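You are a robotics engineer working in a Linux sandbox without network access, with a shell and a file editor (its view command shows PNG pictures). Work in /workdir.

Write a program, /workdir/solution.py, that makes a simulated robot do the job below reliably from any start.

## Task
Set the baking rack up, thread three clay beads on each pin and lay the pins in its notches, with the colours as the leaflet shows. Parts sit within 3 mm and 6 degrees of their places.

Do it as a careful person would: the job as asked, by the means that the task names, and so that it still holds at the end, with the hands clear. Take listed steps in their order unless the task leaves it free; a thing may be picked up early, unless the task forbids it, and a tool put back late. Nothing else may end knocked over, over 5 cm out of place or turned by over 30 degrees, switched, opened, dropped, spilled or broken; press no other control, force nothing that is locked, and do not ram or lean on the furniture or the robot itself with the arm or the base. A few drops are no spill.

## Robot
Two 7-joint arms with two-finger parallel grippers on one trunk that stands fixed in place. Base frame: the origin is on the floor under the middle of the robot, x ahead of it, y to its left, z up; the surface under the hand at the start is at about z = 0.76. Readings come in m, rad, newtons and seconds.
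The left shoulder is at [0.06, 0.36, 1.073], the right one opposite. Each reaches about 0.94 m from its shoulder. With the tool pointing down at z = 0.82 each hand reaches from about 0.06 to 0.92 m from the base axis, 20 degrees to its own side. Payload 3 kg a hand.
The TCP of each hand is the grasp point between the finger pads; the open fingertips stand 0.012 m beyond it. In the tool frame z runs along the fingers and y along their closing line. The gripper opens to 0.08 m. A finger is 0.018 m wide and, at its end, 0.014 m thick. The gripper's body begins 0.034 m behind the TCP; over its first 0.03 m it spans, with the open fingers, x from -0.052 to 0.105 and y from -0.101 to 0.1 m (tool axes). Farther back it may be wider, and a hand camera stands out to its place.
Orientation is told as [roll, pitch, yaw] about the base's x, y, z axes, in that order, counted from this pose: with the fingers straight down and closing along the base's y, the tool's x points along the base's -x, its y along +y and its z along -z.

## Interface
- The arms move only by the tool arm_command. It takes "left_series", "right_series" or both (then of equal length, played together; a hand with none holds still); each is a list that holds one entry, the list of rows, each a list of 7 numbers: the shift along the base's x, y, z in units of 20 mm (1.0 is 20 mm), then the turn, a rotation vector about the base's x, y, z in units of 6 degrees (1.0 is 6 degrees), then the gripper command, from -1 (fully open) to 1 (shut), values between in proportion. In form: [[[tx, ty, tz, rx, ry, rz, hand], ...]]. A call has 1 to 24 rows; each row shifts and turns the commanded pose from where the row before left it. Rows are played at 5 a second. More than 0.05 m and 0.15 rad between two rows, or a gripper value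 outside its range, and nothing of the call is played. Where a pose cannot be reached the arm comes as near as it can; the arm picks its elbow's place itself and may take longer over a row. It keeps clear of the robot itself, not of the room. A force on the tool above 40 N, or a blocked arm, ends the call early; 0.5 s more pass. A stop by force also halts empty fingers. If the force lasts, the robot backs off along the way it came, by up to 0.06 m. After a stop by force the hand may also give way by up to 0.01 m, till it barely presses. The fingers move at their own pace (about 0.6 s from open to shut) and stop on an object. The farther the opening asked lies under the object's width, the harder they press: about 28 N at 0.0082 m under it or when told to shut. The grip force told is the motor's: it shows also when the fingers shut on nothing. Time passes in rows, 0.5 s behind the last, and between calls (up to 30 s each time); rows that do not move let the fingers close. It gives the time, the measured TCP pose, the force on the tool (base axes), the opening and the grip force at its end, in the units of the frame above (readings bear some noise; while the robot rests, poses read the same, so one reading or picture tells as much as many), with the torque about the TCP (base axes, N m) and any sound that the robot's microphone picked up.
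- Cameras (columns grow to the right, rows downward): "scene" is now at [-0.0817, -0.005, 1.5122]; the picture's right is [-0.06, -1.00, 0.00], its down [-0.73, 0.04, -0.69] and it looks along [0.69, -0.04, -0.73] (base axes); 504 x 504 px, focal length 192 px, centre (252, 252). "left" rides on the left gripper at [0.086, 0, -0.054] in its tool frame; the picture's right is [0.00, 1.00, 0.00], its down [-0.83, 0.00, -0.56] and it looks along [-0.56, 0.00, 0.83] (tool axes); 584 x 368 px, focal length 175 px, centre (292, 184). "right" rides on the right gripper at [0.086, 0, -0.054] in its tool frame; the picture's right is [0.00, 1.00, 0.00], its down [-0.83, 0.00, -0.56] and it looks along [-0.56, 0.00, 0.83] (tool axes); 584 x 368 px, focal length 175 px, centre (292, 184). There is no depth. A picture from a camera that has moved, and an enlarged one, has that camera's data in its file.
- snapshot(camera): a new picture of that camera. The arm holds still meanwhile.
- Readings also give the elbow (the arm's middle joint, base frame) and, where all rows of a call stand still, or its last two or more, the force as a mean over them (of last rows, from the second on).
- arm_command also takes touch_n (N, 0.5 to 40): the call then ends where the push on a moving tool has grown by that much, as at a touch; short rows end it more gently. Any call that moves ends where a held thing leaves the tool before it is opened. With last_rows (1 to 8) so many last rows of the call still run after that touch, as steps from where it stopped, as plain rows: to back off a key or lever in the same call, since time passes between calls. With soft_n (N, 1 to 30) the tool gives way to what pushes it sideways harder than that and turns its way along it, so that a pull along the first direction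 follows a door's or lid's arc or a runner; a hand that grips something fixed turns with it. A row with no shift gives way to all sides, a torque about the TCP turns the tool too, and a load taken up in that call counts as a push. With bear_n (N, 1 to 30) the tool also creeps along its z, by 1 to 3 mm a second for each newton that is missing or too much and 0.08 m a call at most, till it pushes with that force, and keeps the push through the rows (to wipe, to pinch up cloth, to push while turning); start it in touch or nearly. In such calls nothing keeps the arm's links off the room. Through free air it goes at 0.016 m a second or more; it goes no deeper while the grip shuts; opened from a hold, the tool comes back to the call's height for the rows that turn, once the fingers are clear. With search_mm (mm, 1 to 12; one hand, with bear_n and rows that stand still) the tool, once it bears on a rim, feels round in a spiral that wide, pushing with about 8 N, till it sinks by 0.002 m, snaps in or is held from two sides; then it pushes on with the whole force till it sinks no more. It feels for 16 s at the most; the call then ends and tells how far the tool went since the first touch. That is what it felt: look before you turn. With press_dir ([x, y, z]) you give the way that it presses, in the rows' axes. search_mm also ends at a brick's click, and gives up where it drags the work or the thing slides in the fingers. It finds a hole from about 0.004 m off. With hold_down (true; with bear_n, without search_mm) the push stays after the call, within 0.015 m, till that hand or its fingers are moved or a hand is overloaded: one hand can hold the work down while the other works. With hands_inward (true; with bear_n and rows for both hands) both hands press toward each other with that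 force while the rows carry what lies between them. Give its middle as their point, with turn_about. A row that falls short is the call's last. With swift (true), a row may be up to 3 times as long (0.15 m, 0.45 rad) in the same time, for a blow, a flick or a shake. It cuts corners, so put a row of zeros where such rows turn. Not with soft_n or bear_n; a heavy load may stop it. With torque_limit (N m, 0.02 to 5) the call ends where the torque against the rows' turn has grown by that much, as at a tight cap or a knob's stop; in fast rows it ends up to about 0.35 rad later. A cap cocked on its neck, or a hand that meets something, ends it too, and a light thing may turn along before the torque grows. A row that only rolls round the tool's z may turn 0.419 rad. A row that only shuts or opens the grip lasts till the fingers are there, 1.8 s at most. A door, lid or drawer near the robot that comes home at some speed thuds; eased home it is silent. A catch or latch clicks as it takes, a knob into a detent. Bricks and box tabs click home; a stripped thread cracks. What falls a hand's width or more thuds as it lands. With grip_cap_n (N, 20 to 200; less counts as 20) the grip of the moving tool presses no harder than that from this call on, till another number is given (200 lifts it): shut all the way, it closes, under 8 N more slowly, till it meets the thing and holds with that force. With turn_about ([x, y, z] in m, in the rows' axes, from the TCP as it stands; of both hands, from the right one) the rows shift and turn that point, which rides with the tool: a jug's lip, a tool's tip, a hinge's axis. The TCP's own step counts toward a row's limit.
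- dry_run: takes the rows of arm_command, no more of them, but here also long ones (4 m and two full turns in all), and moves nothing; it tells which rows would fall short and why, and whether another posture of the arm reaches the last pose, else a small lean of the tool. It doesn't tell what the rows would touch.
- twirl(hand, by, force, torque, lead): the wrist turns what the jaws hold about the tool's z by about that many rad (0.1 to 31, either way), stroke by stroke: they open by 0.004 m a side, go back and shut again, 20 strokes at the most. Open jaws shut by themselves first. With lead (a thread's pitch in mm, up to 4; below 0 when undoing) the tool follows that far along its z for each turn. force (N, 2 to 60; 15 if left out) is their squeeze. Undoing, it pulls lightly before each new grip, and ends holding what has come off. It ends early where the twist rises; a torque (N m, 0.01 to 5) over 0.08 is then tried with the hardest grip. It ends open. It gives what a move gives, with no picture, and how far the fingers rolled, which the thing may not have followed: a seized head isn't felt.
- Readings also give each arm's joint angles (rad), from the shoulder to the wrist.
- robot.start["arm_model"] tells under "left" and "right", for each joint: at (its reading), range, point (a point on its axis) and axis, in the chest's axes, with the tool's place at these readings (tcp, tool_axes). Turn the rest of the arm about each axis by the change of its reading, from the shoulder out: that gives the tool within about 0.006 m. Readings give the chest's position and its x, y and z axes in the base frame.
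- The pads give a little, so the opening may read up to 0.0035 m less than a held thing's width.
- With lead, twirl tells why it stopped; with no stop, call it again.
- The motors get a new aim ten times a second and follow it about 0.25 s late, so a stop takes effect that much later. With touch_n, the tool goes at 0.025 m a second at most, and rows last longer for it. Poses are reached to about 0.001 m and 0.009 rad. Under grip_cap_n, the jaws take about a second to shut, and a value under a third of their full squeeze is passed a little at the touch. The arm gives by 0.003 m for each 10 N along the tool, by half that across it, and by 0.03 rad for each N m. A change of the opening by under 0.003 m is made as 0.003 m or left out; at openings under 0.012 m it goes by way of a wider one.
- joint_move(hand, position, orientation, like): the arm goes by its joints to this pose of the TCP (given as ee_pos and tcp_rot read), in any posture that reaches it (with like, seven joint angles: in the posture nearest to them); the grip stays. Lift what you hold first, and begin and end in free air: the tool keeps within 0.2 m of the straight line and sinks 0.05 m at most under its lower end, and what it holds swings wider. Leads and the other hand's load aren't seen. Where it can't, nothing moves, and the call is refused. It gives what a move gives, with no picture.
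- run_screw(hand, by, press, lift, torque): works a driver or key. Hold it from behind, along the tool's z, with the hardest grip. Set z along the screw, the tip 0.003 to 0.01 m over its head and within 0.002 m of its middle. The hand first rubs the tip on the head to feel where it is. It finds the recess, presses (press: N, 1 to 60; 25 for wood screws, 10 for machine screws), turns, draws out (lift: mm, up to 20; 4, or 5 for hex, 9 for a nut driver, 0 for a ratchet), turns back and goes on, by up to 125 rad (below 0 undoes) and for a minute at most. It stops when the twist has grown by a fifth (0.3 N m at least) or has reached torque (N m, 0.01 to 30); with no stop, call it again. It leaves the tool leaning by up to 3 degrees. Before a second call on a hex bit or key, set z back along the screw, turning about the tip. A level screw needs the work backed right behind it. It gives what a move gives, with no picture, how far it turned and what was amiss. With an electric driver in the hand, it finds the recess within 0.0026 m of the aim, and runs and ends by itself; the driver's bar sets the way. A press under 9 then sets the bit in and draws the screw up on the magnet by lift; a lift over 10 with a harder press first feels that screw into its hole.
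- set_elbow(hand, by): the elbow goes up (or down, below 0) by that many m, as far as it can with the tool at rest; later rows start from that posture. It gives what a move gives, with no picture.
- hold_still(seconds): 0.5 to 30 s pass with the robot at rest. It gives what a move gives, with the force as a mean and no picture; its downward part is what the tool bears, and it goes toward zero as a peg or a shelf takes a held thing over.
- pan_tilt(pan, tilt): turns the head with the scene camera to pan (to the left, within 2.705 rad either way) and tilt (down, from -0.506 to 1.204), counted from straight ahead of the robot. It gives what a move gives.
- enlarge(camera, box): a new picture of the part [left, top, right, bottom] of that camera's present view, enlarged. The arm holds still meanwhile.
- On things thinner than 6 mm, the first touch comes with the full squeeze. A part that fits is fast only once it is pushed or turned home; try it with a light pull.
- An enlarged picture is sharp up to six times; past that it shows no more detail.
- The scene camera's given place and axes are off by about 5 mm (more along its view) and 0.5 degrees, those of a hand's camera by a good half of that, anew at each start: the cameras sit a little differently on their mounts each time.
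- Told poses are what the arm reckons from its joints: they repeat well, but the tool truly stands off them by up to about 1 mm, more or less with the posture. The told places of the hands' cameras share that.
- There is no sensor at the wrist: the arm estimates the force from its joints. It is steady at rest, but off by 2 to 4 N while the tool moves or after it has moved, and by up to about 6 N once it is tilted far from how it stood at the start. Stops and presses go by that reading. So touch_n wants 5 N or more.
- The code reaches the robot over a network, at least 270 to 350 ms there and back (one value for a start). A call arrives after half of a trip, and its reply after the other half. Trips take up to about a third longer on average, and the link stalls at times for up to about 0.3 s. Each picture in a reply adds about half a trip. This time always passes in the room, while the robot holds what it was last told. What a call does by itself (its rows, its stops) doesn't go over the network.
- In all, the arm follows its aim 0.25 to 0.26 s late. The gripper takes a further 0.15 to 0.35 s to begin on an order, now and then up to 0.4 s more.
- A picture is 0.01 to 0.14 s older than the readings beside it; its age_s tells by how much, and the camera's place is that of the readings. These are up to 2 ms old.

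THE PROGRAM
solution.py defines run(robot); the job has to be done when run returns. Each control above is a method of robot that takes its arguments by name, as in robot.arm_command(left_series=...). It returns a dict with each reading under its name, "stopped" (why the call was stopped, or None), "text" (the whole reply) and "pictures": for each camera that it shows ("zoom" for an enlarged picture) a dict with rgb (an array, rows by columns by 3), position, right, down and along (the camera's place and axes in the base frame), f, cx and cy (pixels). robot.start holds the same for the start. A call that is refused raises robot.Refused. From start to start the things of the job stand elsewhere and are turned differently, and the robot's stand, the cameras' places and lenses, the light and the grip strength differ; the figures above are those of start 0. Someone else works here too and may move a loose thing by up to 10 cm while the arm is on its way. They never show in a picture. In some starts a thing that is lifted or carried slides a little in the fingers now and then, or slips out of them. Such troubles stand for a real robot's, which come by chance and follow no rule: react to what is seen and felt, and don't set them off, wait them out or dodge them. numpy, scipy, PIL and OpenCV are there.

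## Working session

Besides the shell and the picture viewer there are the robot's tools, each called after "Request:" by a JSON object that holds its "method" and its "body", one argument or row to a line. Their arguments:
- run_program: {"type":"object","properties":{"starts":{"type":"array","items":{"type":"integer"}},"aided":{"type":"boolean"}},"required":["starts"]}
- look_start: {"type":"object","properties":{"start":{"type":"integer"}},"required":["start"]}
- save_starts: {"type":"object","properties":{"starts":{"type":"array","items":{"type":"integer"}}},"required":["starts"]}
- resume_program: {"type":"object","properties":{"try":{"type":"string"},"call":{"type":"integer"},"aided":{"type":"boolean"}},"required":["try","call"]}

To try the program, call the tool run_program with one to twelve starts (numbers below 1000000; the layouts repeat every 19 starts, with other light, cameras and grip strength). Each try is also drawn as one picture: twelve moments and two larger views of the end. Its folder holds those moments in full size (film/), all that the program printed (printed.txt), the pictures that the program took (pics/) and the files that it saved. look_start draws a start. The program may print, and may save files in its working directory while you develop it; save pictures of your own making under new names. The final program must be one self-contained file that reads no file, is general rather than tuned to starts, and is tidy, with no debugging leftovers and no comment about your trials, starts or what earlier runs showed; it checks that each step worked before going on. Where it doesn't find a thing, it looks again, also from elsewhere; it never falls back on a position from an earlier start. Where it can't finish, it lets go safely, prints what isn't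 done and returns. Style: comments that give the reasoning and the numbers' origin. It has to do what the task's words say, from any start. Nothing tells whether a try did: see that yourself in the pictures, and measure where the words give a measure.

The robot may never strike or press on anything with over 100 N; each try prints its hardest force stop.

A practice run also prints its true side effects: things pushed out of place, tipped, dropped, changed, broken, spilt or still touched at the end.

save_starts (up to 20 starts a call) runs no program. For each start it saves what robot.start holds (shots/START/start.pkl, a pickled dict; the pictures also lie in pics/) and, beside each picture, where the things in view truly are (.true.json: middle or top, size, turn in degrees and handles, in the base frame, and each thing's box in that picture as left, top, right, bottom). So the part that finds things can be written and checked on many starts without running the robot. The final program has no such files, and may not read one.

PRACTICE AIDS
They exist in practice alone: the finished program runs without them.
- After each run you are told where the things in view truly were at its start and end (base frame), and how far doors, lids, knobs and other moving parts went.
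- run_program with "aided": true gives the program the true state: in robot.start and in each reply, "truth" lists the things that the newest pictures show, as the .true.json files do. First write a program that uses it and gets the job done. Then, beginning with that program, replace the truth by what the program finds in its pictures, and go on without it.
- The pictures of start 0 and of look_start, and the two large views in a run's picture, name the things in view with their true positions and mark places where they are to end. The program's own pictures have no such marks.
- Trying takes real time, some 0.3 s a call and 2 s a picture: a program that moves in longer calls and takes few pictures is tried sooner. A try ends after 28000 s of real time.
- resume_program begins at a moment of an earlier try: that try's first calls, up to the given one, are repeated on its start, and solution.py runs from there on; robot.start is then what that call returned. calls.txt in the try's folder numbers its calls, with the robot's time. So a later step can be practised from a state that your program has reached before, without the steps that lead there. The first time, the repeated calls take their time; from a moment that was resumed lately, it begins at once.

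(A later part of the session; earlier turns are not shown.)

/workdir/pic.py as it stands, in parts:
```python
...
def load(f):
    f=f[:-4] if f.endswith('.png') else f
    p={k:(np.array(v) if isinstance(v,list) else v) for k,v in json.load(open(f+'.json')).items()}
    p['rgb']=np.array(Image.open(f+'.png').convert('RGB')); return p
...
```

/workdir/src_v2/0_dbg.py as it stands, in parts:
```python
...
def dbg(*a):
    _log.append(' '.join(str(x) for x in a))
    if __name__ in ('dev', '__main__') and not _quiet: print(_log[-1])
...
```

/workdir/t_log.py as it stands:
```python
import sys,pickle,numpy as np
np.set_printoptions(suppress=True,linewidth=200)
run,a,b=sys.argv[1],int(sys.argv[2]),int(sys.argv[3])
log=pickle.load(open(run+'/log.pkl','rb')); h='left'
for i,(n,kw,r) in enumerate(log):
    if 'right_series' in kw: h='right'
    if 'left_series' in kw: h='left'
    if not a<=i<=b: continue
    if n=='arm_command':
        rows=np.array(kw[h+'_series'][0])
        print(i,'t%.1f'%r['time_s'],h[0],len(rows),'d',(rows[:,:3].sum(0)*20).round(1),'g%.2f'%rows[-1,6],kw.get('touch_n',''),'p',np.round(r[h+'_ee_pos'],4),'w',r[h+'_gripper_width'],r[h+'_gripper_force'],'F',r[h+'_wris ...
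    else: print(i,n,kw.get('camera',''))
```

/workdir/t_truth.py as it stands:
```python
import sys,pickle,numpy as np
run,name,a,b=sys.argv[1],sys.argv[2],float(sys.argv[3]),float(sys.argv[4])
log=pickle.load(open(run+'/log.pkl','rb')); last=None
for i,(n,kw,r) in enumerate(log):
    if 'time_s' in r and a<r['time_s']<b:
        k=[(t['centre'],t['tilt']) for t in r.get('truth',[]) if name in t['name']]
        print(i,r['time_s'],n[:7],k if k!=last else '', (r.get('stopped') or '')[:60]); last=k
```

```bash
cd /workdir; sed -n 20,32p runs/025_start63/dbg.txt | cut -c1-150; python3 t_truth.py runs/025_start63 side 195 235 | cut -c1-220; python3 t_log.py runs/025_start63 86 104 | cut -c1-230
```

```text
  base [-0.8  0.6  1.5] 0.1
   side fit [0.74 0.18 0.12 0.08 0.13 0.24 0.13 0.06 0.11]
  side 0 at [-0.3  0.  -2.2] [-0.1  0.1 -0.1]
  untwist left [-2.9  1.6  2.4  2.4 -0.9  2.1  1. ]
   base fit [0.96 1.   0.62]
  base [-1.5  0.1  1.3] -0.0
   side fit [0.78 0.19 0.21 0.11 0.13 0.2  0.12 0.12 0.16]
  side 1 at [-1.5  0.4 -0.8] [ 0.1 -0.1  0.1]
side 1 left 0 [-38.   8.  20.]
  untwist left [-2.9  1.6  2.4  2.4 -0.9  2.1  1. ]
STOP call 111 stopped in row 9 (left hand): the held thing left the tool; the commanded pose is now the 
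TROUBLE the left hand's fingers are empty 240.0 [-0.099  0.001  0.199]
   base fit [0.96 1.   0.72]
90 196.5 arm_com [([0.635, 0.265, 0.797], 0), ([0.66, -0.029, 0.797], 0)] 
91 198.7 arm_com  
94 203.1 arm_com  
97 209.6 arm_com  
98 210.8 arm_com  
99 217.6 joint_m  
101 223.3 arm_com  
102 224.6 arm_com  
103 225.8 arm_com  
104 228.8 arm_com  
105 230.0 arm_com  
106 231.4 arm_com  
107 232.6 arm_com  
108 234.4 arm_com  
86 t182.5 l 24 d [-515.8  695.3  238.4] g0.60  p [0.1457 0.6774 1.1525] w 0.016 0.0 F [1.3, -2.0, 0.4]  
87 t183.7 l 2 d [0. 0. 0.] g0.60  p [0.1462 0.6774 1.1526] w 0.016 0.0 F [0.6, -1.6, -0.9]  
88 joint_move 
89 dry_run 
90 t196.5 l 24 d [ 494.6 -703.5 -236.3] g0.60  p [ 0.6395 -0.0254  0.9156] w 0.016 0.0 F [-0.8, -2.2, -1.5]  
91 t198.7 l 3 d [ 21.5 -30.6 -10.3] g0.60  p [ 0.6613 -0.0552  0.906 ] w 0.016 0.1 F [-0.6, -2.3, -0.3]  
92 enlarge left
93 dry_run 
94 t203.1 l 12 d [-25.8 331.3   6.5] g0.60  p [0.6353 0.2763 0.9123] w 0.016 0.0 F [-1.0, -3.3, -1.1]  
95 enlarge left
96 dry_run 
97 t209.6 l 24 d [-490.   402.6  239.9] g0.60  p [0.1453 0.6781 1.1519] w 0.016 0.1 F [-1.6, -1.9, -1.0]  
98 t210.8 l 2 d [-0.  0.  0.] g0.60  p [0.1457 0.6783 1.1517] w 0.016 0.1 F [-0.8, -1.3, -1.6]  
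99 joint_move 
100 dry_run 
101 t223.3 l 23 d [ 497.6 -412.5 -310.7] g0.60  p [0.6424 0.2661 0.8435] w 0.016 0.1 F [-0.1, -2.3, -2.3]  
102 t224.6 l 2 d [ 0.8 -0.5  0. ] g0.60  p [0.6425 0.2664 0.8437] w 0.016 0.1 F [0.1, -2.7, -1.8]  
103 t225.8 l 2 d [ 0.7 -0.8 -0.2] g0.60  p [0.6435 0.2654 0.8433] w 0.016 0.0 F [-1.6, -1.5, -2.3]  
104 t228.8 l 11 d [  0.    0.  -41.3] g0.60 8 p [0.6436 0.2651 0.8015] w 0.016 0.1 F [-0.1, -1.9, -0.7]  
```

```bash
cd /workdir; python3 t_truth.py runs/025_start63 side 233 250 | cut -c1-220; python3 t_log.py runs/025_start63 105 113 | cut -c1-260; grep -h "" runs/025_start63/printed.txt | head -5; python3 - <<'E'
import pickle
log=pickle.load(open('runs/025_start63/log.pkl','rb'))
print(log[111][2]['text'][:300]); print([t for t in log[111][2]['truth'] if 'side' in t['name']]);print([t for t in log[-1][2].get('truth',[]) if 'side' in t['name']])
for i in range(112,130):
    print(i,log[i][0],[t for t in log[i][2].get('truth',[]) if 'side' in t['name']][:1])
E
```

```text
108 234.4 arm_com [([0.635, 0.265, 0.797], 0), ([0.66, -0.029, 0.797], 0)] 
109 237.0 arm_com [([0.634, 0.265, 0.832], 0), ([0.66, -0.029, 0.797], 0)] 
111 240.0 arm_com [([0.648, 0.171, 0.815], 14), ([0.66, -0.029, 0.797], 0)] stopped in row 9 (left hand): the held thing left the tool; 
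112 241.2 arm_com [([0.651, 0.198, 0.782], 61), ([0.66, -0.029, 0.797], 0)] 
113 242.8 arm_com  
115 245.6 arm_com  
105 t230.0 l 2 d [-0.4  0.5  0.7] g0.60  p [0.6439 0.2651 0.802 ] w 0.016 0.1 F [0.6, -2.4, 0.3]  
106 t231.4 l 2 d [-0.7  0.5  0.2] g0.60  p [0.6424 0.2662 0.8019] w 0.016 0.0 F [0.4, -1.3, -2.3]  
107 t232.6 l 2 d [ 0.8 -0.6  0.3] g0.60  p [0.6435 0.2652 0.8019] w 0.016 0.0 F [-0.7, -1.0, -2.5]  
108 t234.4 l 2 d [0. 0. 0.] g1.00  p [0.6434 0.2651 0.8023] w 0.005 33.7 F [-1.3, -2.2, 1.4]  
109 t237.0 l 9 d [ 0.  0. 35.] g1.00  p [0.643  0.2657 0.8376] w 0.005 34.2 F [0.5, -1.5, -3.2]  
110 dry_run 
111 t240.0 l 15 d [  25.1 -216.6   22.2] g1.00  p [0.6614 0.108  0.9823] w 0.0 26.9 F [0.1, -3.0, -1.1] stopped in row 9 (left hand): the held thing left the tool; the comman 
112 t241.2 l 2 d [0. 0. 0.] g0.60  p [0.6612 0.1081 0.9824] w 0.016 0.1 F [0.4, -2.4, -0.3]  
113 t242.8 l 4 d [ 0.  0. 40.] g0.60  p [0.6612 0.1086 1.0224] w 0.016 0.0 F [-0.3, -2.2, -1.5]  
Trying again: the left hand's fingers are empty.
Trying again: a side of the rack is not to be found.
Trying again: a side of the rack is not to be found.
Trying again: a side of the rack is not to be found.
Trying again: a side of the rack is not to be found.
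time_s: 240.0
left_ee_pos: [0.6614, 0.108, 0.9823]
left_tcp_rot: [0.004, 0.005, 0.0]
left_wrist_force: [0.1, -3.0, -1.1]
left_wrist_torque: [0.37, 0.16, -0.1]
left_gripper_width: 0.0
left_gripper_force: 26.9
left_joint angles: [-0.251, 0.52, 0.754, 1.74, -0.405, 1.049, 0.646]
left_elbow: [0.277, 0.3
[{'name': 'notched rack side', 'centre': [0.648, 0.171, 0.815], 'size': [0.005, 0.12, 0.048], 'yaw': -93.0, 'tilt': 14, 'foot_top_z': [0.791, 0.839]}, {'name': 'notched rack side', 'centre': [0.66, -0.029, 0.797], 'size': [0.005, 0.12, 0.048], 'yaw': -90.0, 'tilt': 0, 'foot_top_z': [0.773, 0.821]}]
[{'name': 'notched rack side', 'centre': [0.651, 0.198, 0.782], 'size': [0.005, 0.12, 0.048], 'yaw': -90.0, 'tilt': 61, 'foot_top_z': [0.769, 0.796]}, {'name': 'notched rack side', 'centre': [0.66, -0.029, 0.797], 'size': [0.005, 0.12, 0.048], 'yaw': -90.0, 'tilt': 0, 'foot_top_z': [0.773, 0.821]}]
112 arm_command [{'name': 'notched rack side', 'centre': [0.651, 0.198, 0.782], 'size': [0.005, 0.12, 0.048], 'yaw': -90.0, 'tilt': 61, 'foot_top_z': [0.769, 0.796]}]
113 arm_command [{'name': 'notched rack side', 'centre': [0.651, 0.198, 0.782], 'size': [0.005, 0.12, 0.048], 'yaw': -90.0, 'tilt': 61, 'foot_top_z': [0.769, 0.796]}]
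114 dry_run [{'name': 'notched rack side', 'centre': [0.651, 0.198, 0.782], 'size': [0.005, 0.12, 0.048], 'yaw': -90.0, 'tilt': 61, 'foot_top_z': [0.769, 0.796]}]
115 arm_command [{'name': 'notched rack side', 'centre': [0.651, 0.198, 0.782], 'size': [0.005, 0.12, 0.048], 'yaw': -90.0, 'tilt': 61, 'foot_top_z': [0.769, 0.796]}]
116 enlarge [{'name': 'notched rack side', 'centre': [0.651, 0.198, 0.782], 'size': [0.005, 0.12, 0.048], 'yaw': -90.0, 'tilt': 61, 'foot_top_z': [0.769, 0.796]}]
117 dry_run [{'name': 'notched rack side', 'centre': [0.651, 0.198, 0.782], 'size': [0.005, 0.12, 0.048], 'yaw': -90.0, 'tilt': 61, 'foot_top_z': [0.769, 0.796]}]
118 arm_command [{'name': 'notched rack side', 'centre': [0.651, 0.198, 0.782], 'size': [0.005, 0.12, 0.048], 'yaw': -90.0, 'tilt': 61, 'foot_top_z': [0.769, 0.796]}]
119 enlarge [{'name': 'notched rack side', 'centre': [0.651, 0.198, 0.782], 'size': [0.005, 0.12, 0.048], 'yaw': -90.0, 'tilt': 61, 'foot_top_z': [0.769, 0.796]}]
120 dry_run [{'name': 'notched rack side', 'centre': [0.651, 0.198, 0.782], 'size': [0.005, 0.12, 0.048], 'yaw': -90.0, 'tilt': 61, 'foot_top_z': [0.769, 0.796]}]
121 arm_command [{'name': 'notched rack side', 'centre': [0.651, 0.198, 0.782], 'size': [0.005, 0.12, 0.048], 'yaw': -90.0, 'tilt': 61, 'foot_top_z': [0.769, 0.796]}]
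122 arm_command [{'name': 'notched rack side', 'centre': [0.651, 0.198, 0.782], 'size': [0.005, 0.12, 0.048], 'yaw': -90.0, 'tilt': 61, 'foot_top_z': [0.769, 0.796]}]
123 joint_move [{'name': 'notched rack side', 'centre': [0.651, 0.198, 0.782], 'size': [0.005, 0.12, 0.048], 'yaw': -90.0, 'tilt': 61, 'foot_top_z': [0.769, 0.796]}]
124 dry_run [{'name': 'notched rack side', 'centre': [0.651, 0.198, 0.782], 'size': [0.005, 0.12, 0.048], 'yaw': -90.0, 'tilt': 61, 'foot_top_z': [0.769, 0.796]}]
125 arm_command [{'name': 'notched rack side', 'centre': [0.651, 0.198, 0.782], 'size': [0.005, 0.12, 0.048], 'yaw': -90.0, 'tilt': 61, 'foot_top_z': [0.769, 0.796]}]
126 arm_command [{'name': 'notched rack side', 'centre': [0.651, 0.198, 0.782], 'size': [0.005, 0.12, 0.048], 'yaw': -90.0, 'tilt': 61, 'foot_top_z': [0.769, 0.796]}]
127 enlarge [{'name': 'notched rack side', 'centre': [0.651, 0.198, 0.782], 'size': [0.005, 0.12, 0.048], 'yaw': -90.0, 'tilt': 61, 'foot_top_z': [0.769, 0.796]}]
128 dry_run [{'name': 'notched rack side', 'centre': [0.651, 0.198, 0.782], 'size': [0.005, 0.12, 0.048], 'yaw': -90.0, 'tilt': 61, 'foot_top_z': [0.769, 0.796]}]
129 arm_command [{'name': 'notched rack side', 'centre': [0.651, 0.198, 0.782], 'size': [0.005, 0.12, 0.048], 'yaw': -90.0, 'tilt': 61, 'foot_top_z': [0.769, 0.796]}]
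```

```bash
cd /workdir; grep -l "left the tool" runs/*/dbg.txt runs/*/printed.txt 2>/dev/null | tr '\n' ' '; echo; python3 - <<'E'
import glob,re,numpy as np
for f in sorted(glob.glob('runs/02[345]*/dbg.txt')):
    out=[]
    for l in open(f):
        m=re.match(r'  (pin )?in hand \[([^\]]*)\]',l)
        if m:
            d=np.array(m.group(2).split(),float)
            if np.linalg.norm(d[[0,2]])>(2.5 if not m.group(1) else 2.5): out.append(('P' if m.group(1) else 'b')+str(d[[0,2]].round(0)))
        m=re.match(r'  insert rim ([-\d.]+) \[([^\]]*)\]',l)
        if m:
            d=np.array(m.group(2).split(),float)
            if abs(float(m.group(1))-9.5)>1.5 or d[2]>float(m.group(1))-8: out.append('S%s/%s'%(m.group(1),d[2]))
    print(f[5:-8],' '.join(out))
E
```

```text
runs/025_start63/dbg.txt runs/018_start1/printed.txt 
023_start0 b[-6.  3.] b[ 5. -2.]
023_start10 P[-2.  1.]
023_start11 
023_start2 S7.9/-1.9
023_start3 S9.4/6.6 S24.3/14.6
023_start5 
023_start6 S7.4/-2.7 b[-2.  2.]
024_start40 
024_start42 
024_start43 b[-2.  2.] b[-1.  4.] P[-2.  2.]
024_start45 
024_start46 
024_start50 b[-2.  2.]
024_start52 P[-3.  6.]
024_start53 
024_start54 
024_start55 b[1. 5.]
024_start56 b[-2.  2.] P[ 8. 12.]
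024_start58 
025_start1 P[-3.  3.]
025_start45 
025_start50 
025_start53 S9.5/7.5 S10.0/9.0
025_start59 
025_start60 S9.4/7.5
025_start61 S9.3/7.5
025_start62 
025_start63 S8.7/8.1
025_start64 S8.6/0.6
025_start65 
025_start66 
```

```bash
cd /workdir; cat src/b_cam.py
```

```text
# ---------------------------------------------------------------------------
# Pictures and edge fitting
# ---------------------------------------------------------------------------

class Frame(namedtuple("Frame", "origin yaw")):
    """A level frame on the desk: u to the right, v away from the front, w up."""

    @property
    def R(self):
        return turn(UP * self.yaw)

    def at(self, *local):
        """Base-frame place of local coordinates, given as an array or as u, v, w."""
        return self.origin + np.asarray(local[0] if len(local) == 1 else local, float) @ self.R.T

    def local(self, points):
        return (points - self.origin) @ self.R

    def nudged(self, x):
        return Frame(self.origin + x[:3], self.yaw + x[3])


# Points of a model's edges as a picture shows them: their pixels, the pixel
# direction across the edge, the pixels to a metre there, and whether the
# channel rises (1) or falls (-1) across the edge, or does either (0).
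Edges = namedtuple("Edges", "channel pixels across scale sign")


class View(namedtuple("View", "rgb position axes f centre")):
    """A picture with its pinhole camera; the axes are right, down and along."""

    @classmethod
    def of(cls, picture):
        axes = np.array([picture[k] for k in ("right", "down", "along")], float)
        return cls(np.asarray(picture["rgb"], np.float32), np.array(picture["position"], float),
                   axes, float(picture["f"]), vec(picture["cx"], picture["cy"]))

    def corrected(self, error):
        """The view with its camera shifted and turned in its own axes."""
        return self._replace(position=self.position + error[:3] @ self.axes,
                             axes=turn(error[3:]) @ self.axes)

    @property
    def size(self):
        return vec(self.rgb.shape[1], self.rgb.shape[0])

    @property
    def brightness(self):
        """Relative to the whole picture, so that contrasts do not depend on the light."""
        return blur(self.rgb.mean(2) / np.float32(self.rgb.mean() + 10), 0.8)

    def relative(self, image):
        """A channel against its surroundings, so that edges count alike in light and in shade."""
        return blur(image, 0.9) / (blur(image, 10) + np.float32(0.2 * self.rgb.mean() + 1))

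    @property
    def colours(self):
        return self.relative(self.rgb)

    def depth(self, points):
        return np.maximum((points - self.position) @ self.axes[2], 1 * MM)

    def project(self, points):
        flat = (points - self.position) @ self.axes[:2].T
        return self.centre + self.f * flat / self.depth(points)[..., None]

    def ray(self, pixel):
        return unit(np.r_[(pixel - self.centre) / self.f, 1] @ self.axes)

    def on_plane(self, pixel, point, normal=UP):
        ray = self.ray(pixel)
        return self.position + ray * ((point - self.position) @ normal) / (ray @ normal)

    def shows(self, points, margin=2):
        pixels = self.project(points)
        return ((pixels > margin) & (pixels < self.size - margin)).all(-1)

    def edges(self, channel, points, outward, sign=0, along=None):
        """Edges at points; outward leads across them, along (if given) follows them."""
        pixels = self.project(points)
        across = self.project(points + 0.1 * MM * outward) - pixels
        if along is not None:
            normal = (self.project(points + 0.1 * MM * along) - pixels)[:, ::-1] * vec(1, -1)
            across = normal * np.where((normal * across).sum(1) < 0, -1, 1)[:, None]
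        return Edges(channel, pixels, unit(across + 1e-12), self.f / self.depth(points),
                     np.broadcast_to(sign, len(points)))


def sample(image, pixels):
    """Interpolated values at pixels; NaN outside the picture."""
    flat = (pixels.reshape(-1, pixels.shape[-2], 2) - 0.5).astype(np.float32)
    values = cv2.remap(image, flat[..., 0], flat[..., 1], cv2.INTER_LINEAR,
                       borderMode=cv2.BORDER_CONSTANT, borderValue=(np.nan,) * 4)
    return values.reshape(pixels.shape[:-1] + image.shape[2:])


def blur(image, sigma):
    return cv2.GaussianBlur(image, (0, 0), sigma)


def outline(corners, spacing, trim=0.1):
    """Points, outward normals and directions along a level anticlockwise polygon."""
    parts = []
    for a, b in zip(corners, np.roll(corners, -1, 0)):
        shares = np.linspace(trim, 1 - trim, max(3, int(np.linalg.norm(b - a) / spacing)))
        along = np.tile(unit(b - a), (len(shares), 1))
        parts.append(np.stack([a + shares[:, None] * (b - a), np.cross(along, UP), along]))
    return np.concatenate(parts, 1)


def rectangle(u, v, w, half_u, half_v):
    return vec(u, v, w) + vec([-1, -1, 0], [1, -1, 0], [1, 1, 0], [-1, 1, 0]) * vec(half_u, half_v, 0)


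def seek(edges, reach, step):
    """Pixel offset and contrast of the best edge within reach (m) across each point."""
    span = np.maximum(reach * edges.scale, 2.0)
    shares = np.linspace(-1, 1, 25)
    line = edges.pixels[:, None] + (span[:, None] * shares)[..., None] * edges.across[:, None]
    gap = np.maximum(span / 12, 1.2)[:, None, None] * edges.across[:, None]
    beside = 1.5 * edges.across[:, None, ::-1] * vec(1, -1)
    rise = sum(sample(edges.channel, line + gap + k * beside) - sample(edges.channel, line - gap + k * beside)
               for k in (-1, 0, 1)) / 3
    if rise.ndim == 3:
        rise = np.linalg.norm(rise, axis=2)
    rise = np.nan_to_num(np.where(edges.sign[:, None] == 0, np.abs(rise), edges.sign[:, None] * rise))
    peak = (rise[:, 1:-1] >= rise[:, :-2]) & (rise[:, 1:-1] >= rise[:, 2:])
    best = (np.where(peak, rise[:, 1:-1], 0) * np.exp(-shares[1:-1] ** 2)).argmax(1)
    rows = np.arange(len(best))
    before, top, after = (rise[rows, best + k] for k in range(3))
    fine = np.clip((before - after) / np.minimum(2 * (before - 2 * top + after), -1e-9), -0.5, 0.5)
    return (best + fine - 11) / 12 * span, np.clip(top / step, 0, 1) * peak[rows, best]


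def fit_edges(model, spread, reaches, step=0.12, start=None):
    """Fit parameters so that the model's edges lie on those in the pictures.

    model maps parameters to a list of Edges; spread is how far each parameter
    is expected to lie from 0.  Edges are sought within each reach in turn, and
    count fully from a contrast of step on.  Returns the parameters and, for
    each Edges, which of its points were met by an edge.
    """
    spread = np.asarray(spread, float)
    x = np.zeros(len(spread)) if start is None else np.array(start, float)

    def pixels(at):
        return np.concatenate([e.pixels for e in model(at)])

    for reach in reaches:
        edges = model(x)
        offset, contrast = np.concatenate([seek(e, reach, step) for e in edges], 1)
        here, across, scale = (np.concatenate([getattr(e, k) for e in edges])
                               for k in ("pixels", "across", "scale"))
        J = np.stack([((pixels(x + 1e-3 * d) - here) * across).sum(1) * 1e3 for d in np.diag(spread)], 1)
        noise = np.maximum(reach * scale / 4, 0.5)
        change = np.zeros(len(x))
        for _ in range(6):
            miss = (offset - J @ change) / noise
            weight = (contrast / noise / (1 + miss ** 2)) ** 2
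            change = np.linalg.solve(J.T @ (J * weight[:, None]) + np.eye(len(x)),
                                     J.T @ (weight * offset) - x / spread)
        x = x + change * spread
    met = (np.abs(miss) < 2) & (contrast > 0.4)
    return x, np.split(met, np.cumsum([len(e.pixels) for e in edges])[:-1])


def best_fit(model, spread, reaches, starts, step=0.3):
    """Fit from each start and keep the result that meets most edges.

    Returns the parameters and the share of the points met in each Edges.
    """
    fits = [fit_edges(model, spread, reaches, step, start) for start in starts]
    x, met = max(fits, key=lambda fit: np.concatenate(fit[1]).sum())
    return x, np.array([m.mean() for m in met])


def flatten(view, corner, column, row, shape):
    """The picture as it falls on a plane, sampled in steps of column and row from a corner."""
    j, i = np.mgrid[:shape[0], :shape[1]]
    return sample(view.rgb, view.project(corner + i[..., None] * column + j[..., None] * row))
```

```bash
cd /workdir; cat src/f_see.py
```

```text
# ---------------------------------------------------------------------------
# Finding the parts
# ---------------------------------------------------------------------------

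def find_board(view):
    """Where the board lies, to about 3 cm, or None.

    The desk as seen from above is matched against a plan of the board, in
    brightness and in warmth of colour: a dark mat, a bright base, wooden holders.
    """
    cell, corner = 7 * MM, vec(-0.2, -1.1, DESK_HEIGHT - DESK)
    image = np.log(flatten(view, corner + UP * MAT, vec(cell, 0, 0), vec(0, cell, 0), (315, 220)) + 10)
    if np.isnan(image).all():
        return None
    image = np.where(np.isnan(image), np.nanmean(image, (0, 1)), image) @ np.float32([[1, 4], [1, 0], [1, -4]]) / 3
    rows, columns = np.mgrid[-55:56, -55:56] * cell
    best, found = 0.45, None    # other things in a room reach about 0.4
    for yaw in np.arange(-180, 180, 4) * DEG:
        local = Frame(np.zeros(3), yaw).local(np.dstack([columns, rows, 0 * rows])) + vec(0, BOARD[1], 0)
        plan = np.tile(np.float32([0, 1]), rows.shape + (1,))
        plan[within(BOARD, local)] = 0, 0
        plan[within(BASE, local)] = 0.7, 0
        plan[within(PIN_BLOCK, local) | within(SIDE_HOLDER, local)] = 0.4, 0.8
        inside = within(BOARD, local, 20 * MM)
        plan = (plan - plan[inside].mean(0)) * inside[..., None]
        match = sum(cv2.filter2D(image[..., k], -1, plan[..., k]) for k in range(2)) / np.linalg.norm(plan)
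        sums, squares = (cv2.filter2D(image ** k, -1, np.float32(inside)) for k in (1, 2))
        match /= np.sqrt(np.maximum((squares - sums ** 2 / inside.sum()).sum(2), 0) + 0.01 * inside.sum())
        if match.max() > best:
            row, column = np.unravel_index(match.argmax(), match.shape)
            middle = Frame(corner + vec(column, row, 0) * cell, yaw)
            best, found = match.max(), Frame(middle.at(0, -BOARD[1], 0), yaw)
    return found


def fit_frame(view, channel, guess, shapes, reaches):
    """Fit a level frame by outlines in it, each with the sign of its edge.

    Returns the frame and, for each outline, the share of its points in view that were met.
    """
    def model(x):
        frame = guess.nudged(x)
        return [view.edges(channel, frame.at(points), outward @ frame.R.T, sign, along @ frame.R.T)
                for (points, outward, along), sign in shapes]

    x, met = fit_edges(model, reaches[0] * vec(1, 1, 0.3, 3), reaches, 0.15)
    frame = guess.nudged(x)
    shown = [view.shows(frame.at(points)).sum() for (points, _, _), _ in shapes]
    return frame, np.array([m.sum() / max(n, len(m) / 3) for m, n in zip(met, shown)])


def around(frame, reach, spacing):
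    """Frames on a grid round one, out to a reach."""
    steps = np.arange(-round(reach / spacing), round(reach / spacing) + 1) * spacing
    return [Frame(frame.at(u, v, 0), frame.yaw) for u in steps for v in steps]


def fit_board(view, guess, doubt):
    """The board's frame from its wooden parts against the mat, or None."""
    def block(box):
        points, outward, along = outline(rectangle(*box), 6 * MM)
        # Where the camera sees the block's flank, the wood ends down on the mat.
        points[((guess.local(view.position) - points) * outward).sum(1) > 0, 2] = MAT
        return (points, outward, along), -1

    warmth = np.log(blur(view.rgb, 0.9) + np.float32(0.2 * view.rgb.mean() + 1)) @ np.float32([1, 0, -1])
    shapes = [block(PIN_BLOCK), block(SIDE_HOLDER),
              (outline(rectangle(*BOARD[:3], *BOARD[3:] - BOARD_RIM), 8 * MM, 0.02), 1)]
    fits = [fit_frame(view, warmth, start, shapes, vec(12, 12, 8, 6, 6) * MM) for start in around(guess, doubt, 15 * MM)]
    frame, met = max(fits, key=lambda fit: fit[1].sum())
    dbg('   board fit', met.round(2))
    return frame if met.min() > 0.25 and met.mean() > 0.6 else None


def fit_base(view, guess, doubt=0.0):
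    """The frame of the rack's base, up to 4 mm or about doubt from the guess; or None."""
    rim = outline(rectangle(*BASE), 5 * MM)
    ends, flanks = rim[:, rim[1, :, 1] != 0], rim[:, rim[1, :, 0] != 0]
    slots = np.concatenate([outline(rectangle(u, 0, 0, *SLOT_HALF), 6 * MM, 0.15) for u in SLOTS], 1)
    channel = np.log(view.brightness + 0.1)
    # The slots look alike and would catch a rough guess wrongly, so the rim goes first.
    starts = [guess] + [fit_frame(view, channel, start, [(rim, -1)], vec(20, 20, 12, 7, 4) * MM)[0]
                        for start in around(guess, doubt, 25 * MM) if doubt]
    # The base is bare metal, which may mirror the dark hand: close up, edges of either sign count.
    fits = [fit_frame(view, channel, start, [(ends, 0), (flanks, 0), (slots, 0)], vec(4, 3, 2, 1, 1) * MM)
            for start in starts]
    frame, met = max(fits, key=lambda fit: fit[1].sum())
    dbg('   base fit', met.round(2))
    return frame if met[:2].min() > 0.2 and met.mean() > 0.4 else None


def read_leaflet(view, board):
    """The leaflet's frame and the colours of its beads (far to near, left to right), or None."""
    # The view from above is the only level grid of coloured discs on the card.
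    cell, shape = 1 * MM, (170, 260)
    column, row = board.R[:, 0] * cell, board.R @ LEAFLET_SLOPE * cell
    corner = board.at(LEAFLET_HOME) - shape[1] / 2 * column - shape[0] / 2 * row
    coloured = blur(np.float32(hue_distance(flatten(view, corner, column, row, shape), np.ones(3)) > 9 * DEG), 2.5)
    grid = np.array([(u, v, 0) for v in NOTCHES for u in BEAD_PLACES])

    def shifted(offsets):
        return np.array([ndimage.shift(coloured, -offset[1::-1] * LEAFLET_SCALE / cell, order=0) for offset in offsets])

    # One bead is white, so the palest disc does not count.
    match = np.sort(shifted(grid), 0)[1:].mean(0) - 3 * shifted((grid[:6] + grid[3:]) / 2).mean(0)
    j, i = np.unravel_index(blur(match, 2).argmax(), shape)
    guess = Frame(view.on_plane(view.project(corner + i * column + j * row), board.at(LEAFLET_HOME)), board.yaw)

    drawing = LEAFLET_SCALE * np.array([vec(1, 0, 0), LEAFLET_SLOPE, vec(0, 0, 0)])
    points, outward, along = outline(rectangle(*BASE), 8 * MM) @ drawing
    channel = view.brightness

    def model(x):
        frame = guess.nudged(x)
        return [view.edges(channel, frame.at(points), outward @ frame.R.T, 1, along @ frame.R.T)]

    x, (met,) = fit_edges(model, [5 * MM, 5 * MM, 1 * MM, 4 * DEG], vec(5, 4, 3, 2, 1.5) * MM)
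    if match[j, i] < 0.4 or met.mean() < 0.6:
        return None
    frame = guess.nudged(x)
    # Each disc is read left and right of its band.
    spots = vec([-6, -3, 0], [-6, 3, 0], [-4, 0, 0], [4, 0, 0], [6, -3, 0], [6, 3, 0]) * MM
    seen = sample(blur(view.rgb, 1), view.project(frame.at((grid[:, None] + spots) @ drawing)))
    colours = np.median(seen, 1)
    scatter = np.median([hue_distance(disc, colour) for disc, colour in zip(seen, colours)], 1)
    dbg('   leaflet', (scatter / DEG).round(1))
    return (frame, colours.reshape(3, 3, 3)) if (scatter < 3 * DEG).all() else None


def hue_distance(image, colour):
    """The angle between colours, which light and shade hardly change."""
    return np.arccos(np.clip(unit(image + 1e-3) @ unit(colour), -1, 1))


def is_pale(colour):
    return hue_distance(np.ones(3), colour) < 8 * DEG


def spot_bead(view, colour, middle, half, normal=UP, allowed=None):
    """The most bead-like spot of a colour in a square: its score (1 at best) and place."""
    cell = 1.5 * MM
    n = int(half / cell) + 14
    grid = np.mgrid[-n:n + 1, -n:n + 1].transpose(1, 2, 0) * cell
    places = middle + grid @ across(normal)
    image = sample(view.rgb, view.project(places))
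    # A bead and its drawing differ by up to 4 degrees, two beads by 8 and more.
    like = np.exp(-(hue_distance(image, colour) / (7 * DEG)) ** 2)
    if is_pale(colour):
        # White has the mat's hue and differs from it only in brightness.
        light = np.nan_to_num(image.mean(2), nan=view.rgb.mean())
        around = cv2.medianBlur(np.uint8(np.clip(light, 1, 255)), 37)
        like *= np.clip((light / around - 1.1) / 0.4, 0, 1)
    distance = np.hypot(*np.mgrid[-12:13, -12:13]) * cell / BEAD_RADIUS
    disc, ring = distance < 1, (distance > 1.25) & (distance < 1.65)
    score = cv2.filter2D(np.float32(np.nan_to_num(like)), -1, np.float32(disc / disc.sum() - 1.5 * ring / ring.sum()))
    usable = view.shows(places, 6) & (np.abs(grid).max(2) <= half)
    score[~(usable if allowed is None else usable & allowed(places))] = -1
    best = np.unravel_index(blur(score, 1).argmax(), score.shape)
    return float(score[best]), places[best]


def across(axis):
    """Two unit directions at right angles to an axis, as rows."""
    first = unit(np.cross(axis, UP if abs(axis[2]) < 0.7 else vec(1, 0, 0)))
    return np.array([first, np.cross(axis, first)])


def silhouette(view, channel, centre, axis, profile, angles):
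    """The outline of a convex body of revolution, whose profile lists (height, radius).

    Angles count round the line of sight from the side to which the axis points.
    """
    sight = centre - view.position
    lean = profile[:, 1].max() / np.linalg.norm(sight)
    sight = unit(sight)
    first = unit(axis - (axis @ sight) * sight + 1e-9)
    outward = np.cos(angles)[:, None] * first + np.sin(angles)[:, None] * np.cross(sight, first)
    # The outline is where a plane through the camera touches the body.
    normal = unit(outward - lean * sight)
    height = normal @ axis
    radial = normal - height[:, None] * axis
    touch = profile[(np.c_[height, np.linalg.norm(radial, axis=1)] @ profile.T).argmax(1)]
    points = centre + touch[:, :1] * axis + touch[:, 1:] * unit(radial)
    return view.edges(channel, points, outward, 0, np.cross(normal, points - view.position))


def shaft(view, channel, start, end):
    """The two outlines of a stretch of pin."""
    side = np.repeat([1, -1], 12)[:, None] * unit(np.cross(end - start, start - view.position))
    points = np.tile(np.linspace(start, end, 12), (2, 1)) + PIN_RADIUS * side
    return view.edges(channel, points, side, 0, np.tile(end - start, (24, 1)))


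def band(view, channel, centre, axis):
    """The two borders of the near part of the stripe round a bead's waist."""
    toward = view.position - centre
    front = unit(toward - (toward @ axis) * axis + 1e-9)
    angles = np.tile(np.linspace(-65, 65, 14) * DEG, 2)[:, None]
    radial = np.cos(angles) * front + np.sin(angles) * np.cross(axis, front)
    side = np.repeat([1, -1], 14)[:, None] * axis
    return view.edges(channel, centre + BEAD_RADIUS * radial + BAND_HALF * side, side, -1, np.cross(axis, radial))


def band_channel(view, colour):
    """Highest on a bead's band: white on a coloured bead, black on a white one."""
    return view.relative(view.rgb.min(2)) * (-1 if is_pale(colour) else 1)


def has_colour(view, centre, colour, others):
    """Whether the bead at a place is nearer to this colour than to any of the others."""
    spots = sheet(centre, *(6.5 * MM * across(unit(centre - view.position))), 1.5 * MM).reshape(-1, 3)
    seen = np.nanmedian(sample(view.rgb, view.project(spots)), 0)
    return bool(hue_distance(seen, colour) <= min(hue_distance(others.reshape(-1, 3), seen).min() + 1 * DEG, 12 * DEG))


def fit_bead(view, colour, guesses, doubt, sway=10 * DEG, held=False):
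    """A bead's centre and axis near one of the guesses (centre, axis), or None.

    doubt holds as rows how far and in which directions the centre may be off.
    """
    # A held bead sinks into the pads, which hide its flanks.
    ends = np.linspace(-1, 1, 18) * (64 if held else 85) * DEG
    colours = view.colours
    channel = band_channel(view, colour)
    fits = []
    for centre, axis in guesses:
        def placed(x):
            return centre + x[:3] @ doubt, unit(axis + x[3:] @ across(axis))

        def model(x):
            return [silhouette(view, colours, *placed(x), BEAD_PROFILE, np.r_[ends, ends + np.pi]),
                    band(view, channel, *placed(x))]

        # From a guess that is a millimetre off, the outline may settle on the band instead.
        starts = [np.r_[shift, 0, 0] for shift in np.r_[np.zeros((1, 3)), np.eye(3), -np.eye(3)]
                  if not 0 < np.linalg.norm(shift @ doubt) < 1 * MM]
        x, met = best_fit(model, [1, 1, 1, sway, sway], vec(2.5, 1.5, 1, 0.7, 0.5) * MM, starts)
        fits.append((met, placed(x)))
    met, found = max(fits, key=lambda fit: fit[0].sum())
    dbg('   bead fit', np.array([f[0].sum() for f in fits]).round(1), met.round(2))
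    return found if (met[0] > 0.5 if held else met.sum() > 1.0 and met.min() > 0.3) else None


def fit_standing_pin(views, foot, bare):
    """The tip of a pin that stands in the block with its top bare for some length, or None."""
    channels = [view.colours for view in views]

    def model(x):
        tip = foot + PIN_LENGTH * UP + x[:3]
        axis = unit(tip - foot - vec(*x[3:], 0))
        return [edges for view, channel in zip(views, channels) for edges in (
            shaft(view, channel, tip - 3 * MM * axis, tip - bare * axis),
            silhouette(view, channel, tip, axis, TIP_PROFILE, np.linspace(-70, 70, 12) * DEG))]

    # The pin leans by up to 2 degrees in its hole, which moves the tip by 4 mm.
    starts = [vec(x, y, 0, 0, 0) * MM for x in (-4, 0, 4) for y in (-4, 0, 4)]
    x, met = best_fit(model, vec(5, 5, 0.8, 2, 2) * MM, vec(2.5, 1.5, 0.8, 0.5) * MM, starts, 0.2)
    dbg('   pin fit', (x / MM).round(1), met.round(2))
    return foot + PIN_LENGTH * UP + x[:3] if np.sort(met[::2])[-2] > 0.6 and met[1::2].max() > 0.4 else None


# A side: its middle, and its own axes (across, along and up) as columns.
Plate = namedtuple("Plate", "centre R")


def plate_edges(plate, camera):
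    """Points, outward normals and directions, in its own axes, of the edges that a side shows."""
    camera = (camera - plate.centre) @ plate.R
    face = vec(np.sign(camera[0]) * SIDE_HALF[0], 0, 0)
    parts = []
    for a, b in zip(SIDE_OUTLINE, SIDE_OUTLINE[1:]):
        a, b = np.r_[0, a], np.r_[0, b]
        points = a + np.linspace(0.2, 0.8, 2 + int(np.linalg.norm(b - a) / (5 * MM)))[:, None] * (b - a)
        along = unit(b - a)
        outward = np.cross(along, vec(1, 0, 0))
        # Where the camera sees onto the narrow face, its far edge shows as well.
        for offset in (face, -face) if unit(camera - a) @ outward > 0.4 else (face,):
            parts.append(np.stack(np.broadcast_arrays(points + offset, outward, along)))
    return np.concatenate(parts, 1)


def fit_side(view, guesses, doubt):
    """A side near one of the guesses, or None; doubt is for its shifts and turns in its own axes."""
    colours = view.colours
    fits = []
    for guess in guesses:
        points, outward, along = plate_edges(guess, view.position)

        def placed(x):
            return Plate(guess.centre + guess.R @ x[:3], guess.R @ turn(x[3:]))

        def model(x):
            centre, R = placed(x)
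            return [view.edges(colours, centre + points @ R.T, outward @ R.T, 0, along @ R.T)]

        x, (met,) = fit_edges(model, doubt, vec(3, 2, 1.2, 0.7, 0.5) * MM, 0.2)
        fits.append((met.mean(), placed(x)))
    share, plate = max(fits, key=lambda fit: fit[0])
    dbg('   side fit', np.array([f[0] for f in fits]).round(2))
    return plate if share > 0.55 else None


# A pin with its beads: its middle, its direction toward the tip, and where the beads sit along it.
Skewer = namedtuple("Skewer", "middle axis beads")
STACKED = COLLAR_TOP - PIN_LENGTH / 2 + BEAD_LENGTH * vec(0.5, 1.5, 2.5)


def fit_skewer(view, colours, guesses, doubt):
    """A pin with beads of these colours near one of the guesses, or None.

    doubt is for the pin's shift along itself, across and up, for its turn
    across and up, and for the beads' shift along the pin.
    """
    image = view.colours
    channels = [band_channel(view, colour) for colour in colours]
    flanks = np.r_[np.arange(55, 130, 10), np.arange(235, 310, 10)] * DEG
    ends = np.linspace(-60, 60, 8) * DEG
    fits = []
    for guess in guesses:
        def placed(x):
            middle = guess.middle + x[:3] @ np.r_[[guess.axis], across(guess.axis)]
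            return Skewer(middle, unit(guess.axis + x[3:5] @ across(guess.axis)), guess.beads + x[5] + x[6:])

        def model(x):
            middle, axis, beads = placed(x)
            foot, tip = middle + PIN_LENGTH / 2 * np.outer([-1, 1], axis)
            centres = middle + beads[:, None] * axis - BEAD_SAG * UP
            return ([band(view, channel, centre, axis) for channel, centre in zip(channels, centres)]
                    + [silhouette(view, image, centre, axis, BEAD_PROFILE, flanks) for centre in centres]
                    + [shaft(view, image, foot + 3 * MM * axis, foot + 20 * MM * axis),
                       shaft(view, image, tip - 3 * MM * axis, tip - 28 * MM * axis),
                       silhouette(view, image, foot, -axis, TIP_PROFILE, ends),
                       silhouette(view, image, tip, axis, TIP_PROFILE, ends),
                       silhouette(view, image, foot + COLLAR_TOP * axis, axis, COLLAR_PROFILE, ends + np.pi)])

        spread = np.r_[doubt, np.full(len(colours), doubt[5] / 2)]
        x, met = best_fit(model, spread, vec(4, 2.5, 1.5, 0.8, 0.5) * MM, [None], 0.25)
        fits.append((met, placed(x), x))
    met, found, x = max(fits, key=lambda fit: fit[0].sum())
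    dbg('   skewer fit', np.array([f[0].sum() for f in fits]).round(1), (x / MM).round(1), met.round(1))
    return found if met[:len(colours)].min() > 0.4 and met.mean() > 0.55 else None
```

```bash
cd /workdir; cat > t_ins.py <<'E'
import sys,pickle,numpy as np
np.set_printoptions(suppress=True,linewidth=220)
for run in sys.argv[1:]:
    log=pickle.load(open('runs/'+run+'/log.pkl','rb')); print(run)
    for i,(n,kw,r) in enumerate(log):
        if n=='arm_command' and ('touch_n' in kw or 'search_mm' in kw):
            h='left' if 'left_series' in kw else 'right'
            if r[h+'_gripper_force']>10 and 0.0044<r[h+'_gripper_width']<0.0055:
                T=r.get('truth',[]); b=[t for t in T if 'base' in t['name']]; s=[t for t in T if 'side' in t['name']]
                if not b: continue
                b=b[0]; y=np.radians(b['yaw']); R=np.array([[np.cos(y),-np.sin(y),0],[np.sin(y),np.cos(y),0],[0,0,1]])
                p=np.array(r[h+'_ee_pos']); s=min(s,key=lambda t:np.linalg.norm(np.array(t['centre'])-p))
                print(' ',i,'search' if 'search_mm' in kw else 'feel  ','tcp',((p-b['centre'])@R*1000).round(1),'rot',np.degrees(r[h+'_tcp_rot']).round(1),'side',((np.array(s['centre'])-b['centre'])@R*1000).round(1),s['yaw'],s['tilt'],'base',b['centre'],b['yaw'],'F',(np.array(r[h+'_wrist_force'])@R).round(1),bool(r['stopped']))
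E
python3 t_ins.py 025_start53 025_start60 025_start61 025_start63 025_start45
```

```text
025_start53
  72 feel   tcp [30.9 33.1 36.4] rot [ 0.1  0.2 -0.2] side [30.  1. 31.] -90.0 0 base [0.66, 0.01, 0.776] -90.0 F [ 0.4 -0.7  1.1] True
  75 feel   tcp [38.7 32.  26.6] rot [-0.2  0.1  0.1] side [39. -0. 21.] -90.0 0 base [0.66, 0.01, 0.776] -90.0 F [0.2 0.7 4.2] False
  113 feel   tcp [-29.9   7.8  36.2] rot [  -0.3   -0.4 -179.8] side [-30.   1.  31.] -90.0 0 base [0.66, 0.01, 0.776] -90.0 F [ 0.2 -1.5  3.5] True
  118 feel   tcp [-38.5   7.   34.2] rot [   0.     0.1 -179.7] side [-38.   0.  29.] -90.0 1 base [0.66, 0.01, 0.776] -90.0 F [-0.5 -1.7  0. ] True
  124 feel   tcp [-29.8  12.7  36.2] rot [  0.   -0.2 179.8] side [-30.   6.  31.] -90.0 0 base [0.66, 0.01, 0.776] -90.0 F [-1.2 -1.9  2.3] True
  128 feel   tcp [-37.8  12.7  35.2] rot [  0.    0.3 179.7] side [-38.   6.  30.] -90.0 1 base [0.66, 0.01, 0.776] -90.0 F [ 0.8 -0.9  2.3] True
  129 search tcp [-37.9   5.8  28.8] rot [ -0.1   1.1 178.6] side [-38.   -0.7  24. ] -91.0 3 base [0.659, 0.006, 0.776] -91.0 F [-0.4 -0.  -0.3] True
025_start60
  56 feel   tcp [ 30.6 -30.3  34.8] rot [  0.2  -0.3 -45.4] side [30.4  2.1 31. ] -135.0 0 base [0.721, 0.0, 0.776] -135.0 F [ 0.4 -1.6  0.3] True
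  61 feel   tcp [ 38.3 -31.5  32.9] rot [  0.   -0.6 -45.1] side [38.2 -0.  29. ] -135.0 0 base [0.721, 0.0, 0.776] -135.0 F [ 0.1 -0.4  0.9] True
  62 search tcp [ 38.4 -33.   24.7] rot [ -0.3  -0.3 -44. ] side [38.2 -0.7 21. ] -134.0 1 base [0.714, 0.006, 0.776] -134.0 F [5.1 6.6 3.7] False
  92 feel   tcp [-45.7 -51.   36.3] rot [ -0.1   0.3 -44.4] side [-45.2   0.8  32. ] -134.0 1 base [0.714, 0.006, 0.776] -134.0 F [-0.1 -0.2  1. ] True
  95 feel   tcp [-37.9 -52.   26.2] rot [  0.2  -0.1 -43.8] side [-38.2  -0.7  22. ] -134.0 1 base [0.714, 0.006, 0.776] -134.0 F [-0.4 -1.   3.3] False
025_start61
  53 feel   tcp [ 31.3 -31.8  35.3] rot [  0.   -0.4 -45.1] side [31.1 -0.  31. ] -135.0 0 base [0.651, -0.071, 0.776] -135.0 F [ 1.4 -0.1 -0.1] True
  56 feel   tcp [ 39.3 -32.7  33.5] rot [ -0.2   0.  -45.3] side [38.9 -0.7 29. ] -135.0 0 base [0.651, -0.07, 0.776] -135.0 F [0.4 0.6 0.4] True
  57 search tcp [ 38.7 -31.8  25.2] rot [  0.3  -0.3 -45.5] side [38.2 -0.  21. ] -135.0 0 base [0.649, -0.07, 0.776] -135.0 F [1.  1.1 1. ] True
  87 feel   tcp [-45.5   8.   35. ] rot [  0.1  -0.2 -45.8] side [-46.    0.7  31. ] -136.0 0 base [0.649, -0.07, 0.776] -135.0 F [ 0.2  2.2 -0.1] True
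  90 feel   tcp [-37.8   7.4  25. ] rot [  0.1  -0.2 -45.3] side [-38.9   0.7  21. ] -135.0 0 base [0.649, -0.07, 0.776] -135.0 F [1.8 1.1 3.4] False
025_start63
  70 feel   tcp [31.4 33.5 36. ] rot [0.4 0.  0. ] side [32.  1. 31.] -90.0 0 base [0.66, 0.01, 0.776] -90.0 F [ 1.2 -0.1  0. ] True
  75 feel   tcp [39.  33.2 35.4] rot [-0.1 -0.1  0. ] side [39.  1. 30.] -90.0 0 base [0.66, 0.01, 0.776] -90.0 F [ 1.3 -1.6 -0.7] True
  76 search tcp [38.5 32.5 26.2] rot [ 0.  -0.1  0. ] side [39. -0. 21.] -90.0 0 base [0.66, 0.01, 0.776] -90.0 F [ 1.  -0.3  0.6] True
025_start45
  53 feel   tcp [ 30.3 -33.2  35.4] rot [  0.    0.  -44.8] side [31.1 -0.  31. ] -135.0 0 base [0.686, -0.106, 0.776] -135.0 F [-1.3 -0.3 -1.5] True
  57 feel   tcp [ 37.8 -32.9  25.4] rot [  0.    0.  -44.8] side [38.9  0.7 21. ] -135.0 0 base [0.686, -0.106, 0.776] -135.0 F [ 0.2 -1.1  3. ] False
  84 feel   tcp [-47.  -52.1  35.8] rot [ -0.1  -0.4 -44.9] side [-46.7  -0.   31. ] -135.0 0 base [0.686, -0.106, 0.776] -135.0 F [ 0.2 -0.2 -0.3] True
  87 feel   tcp [-38.7 -52.6  25.9] rot [  0.3  -0.2 -44.9] side [-38.2  -0.   21. ] -135.0 0 base [0.686, -0.106, 0.776] -135.0 F [-0.5 -2.2  0.1] False
```

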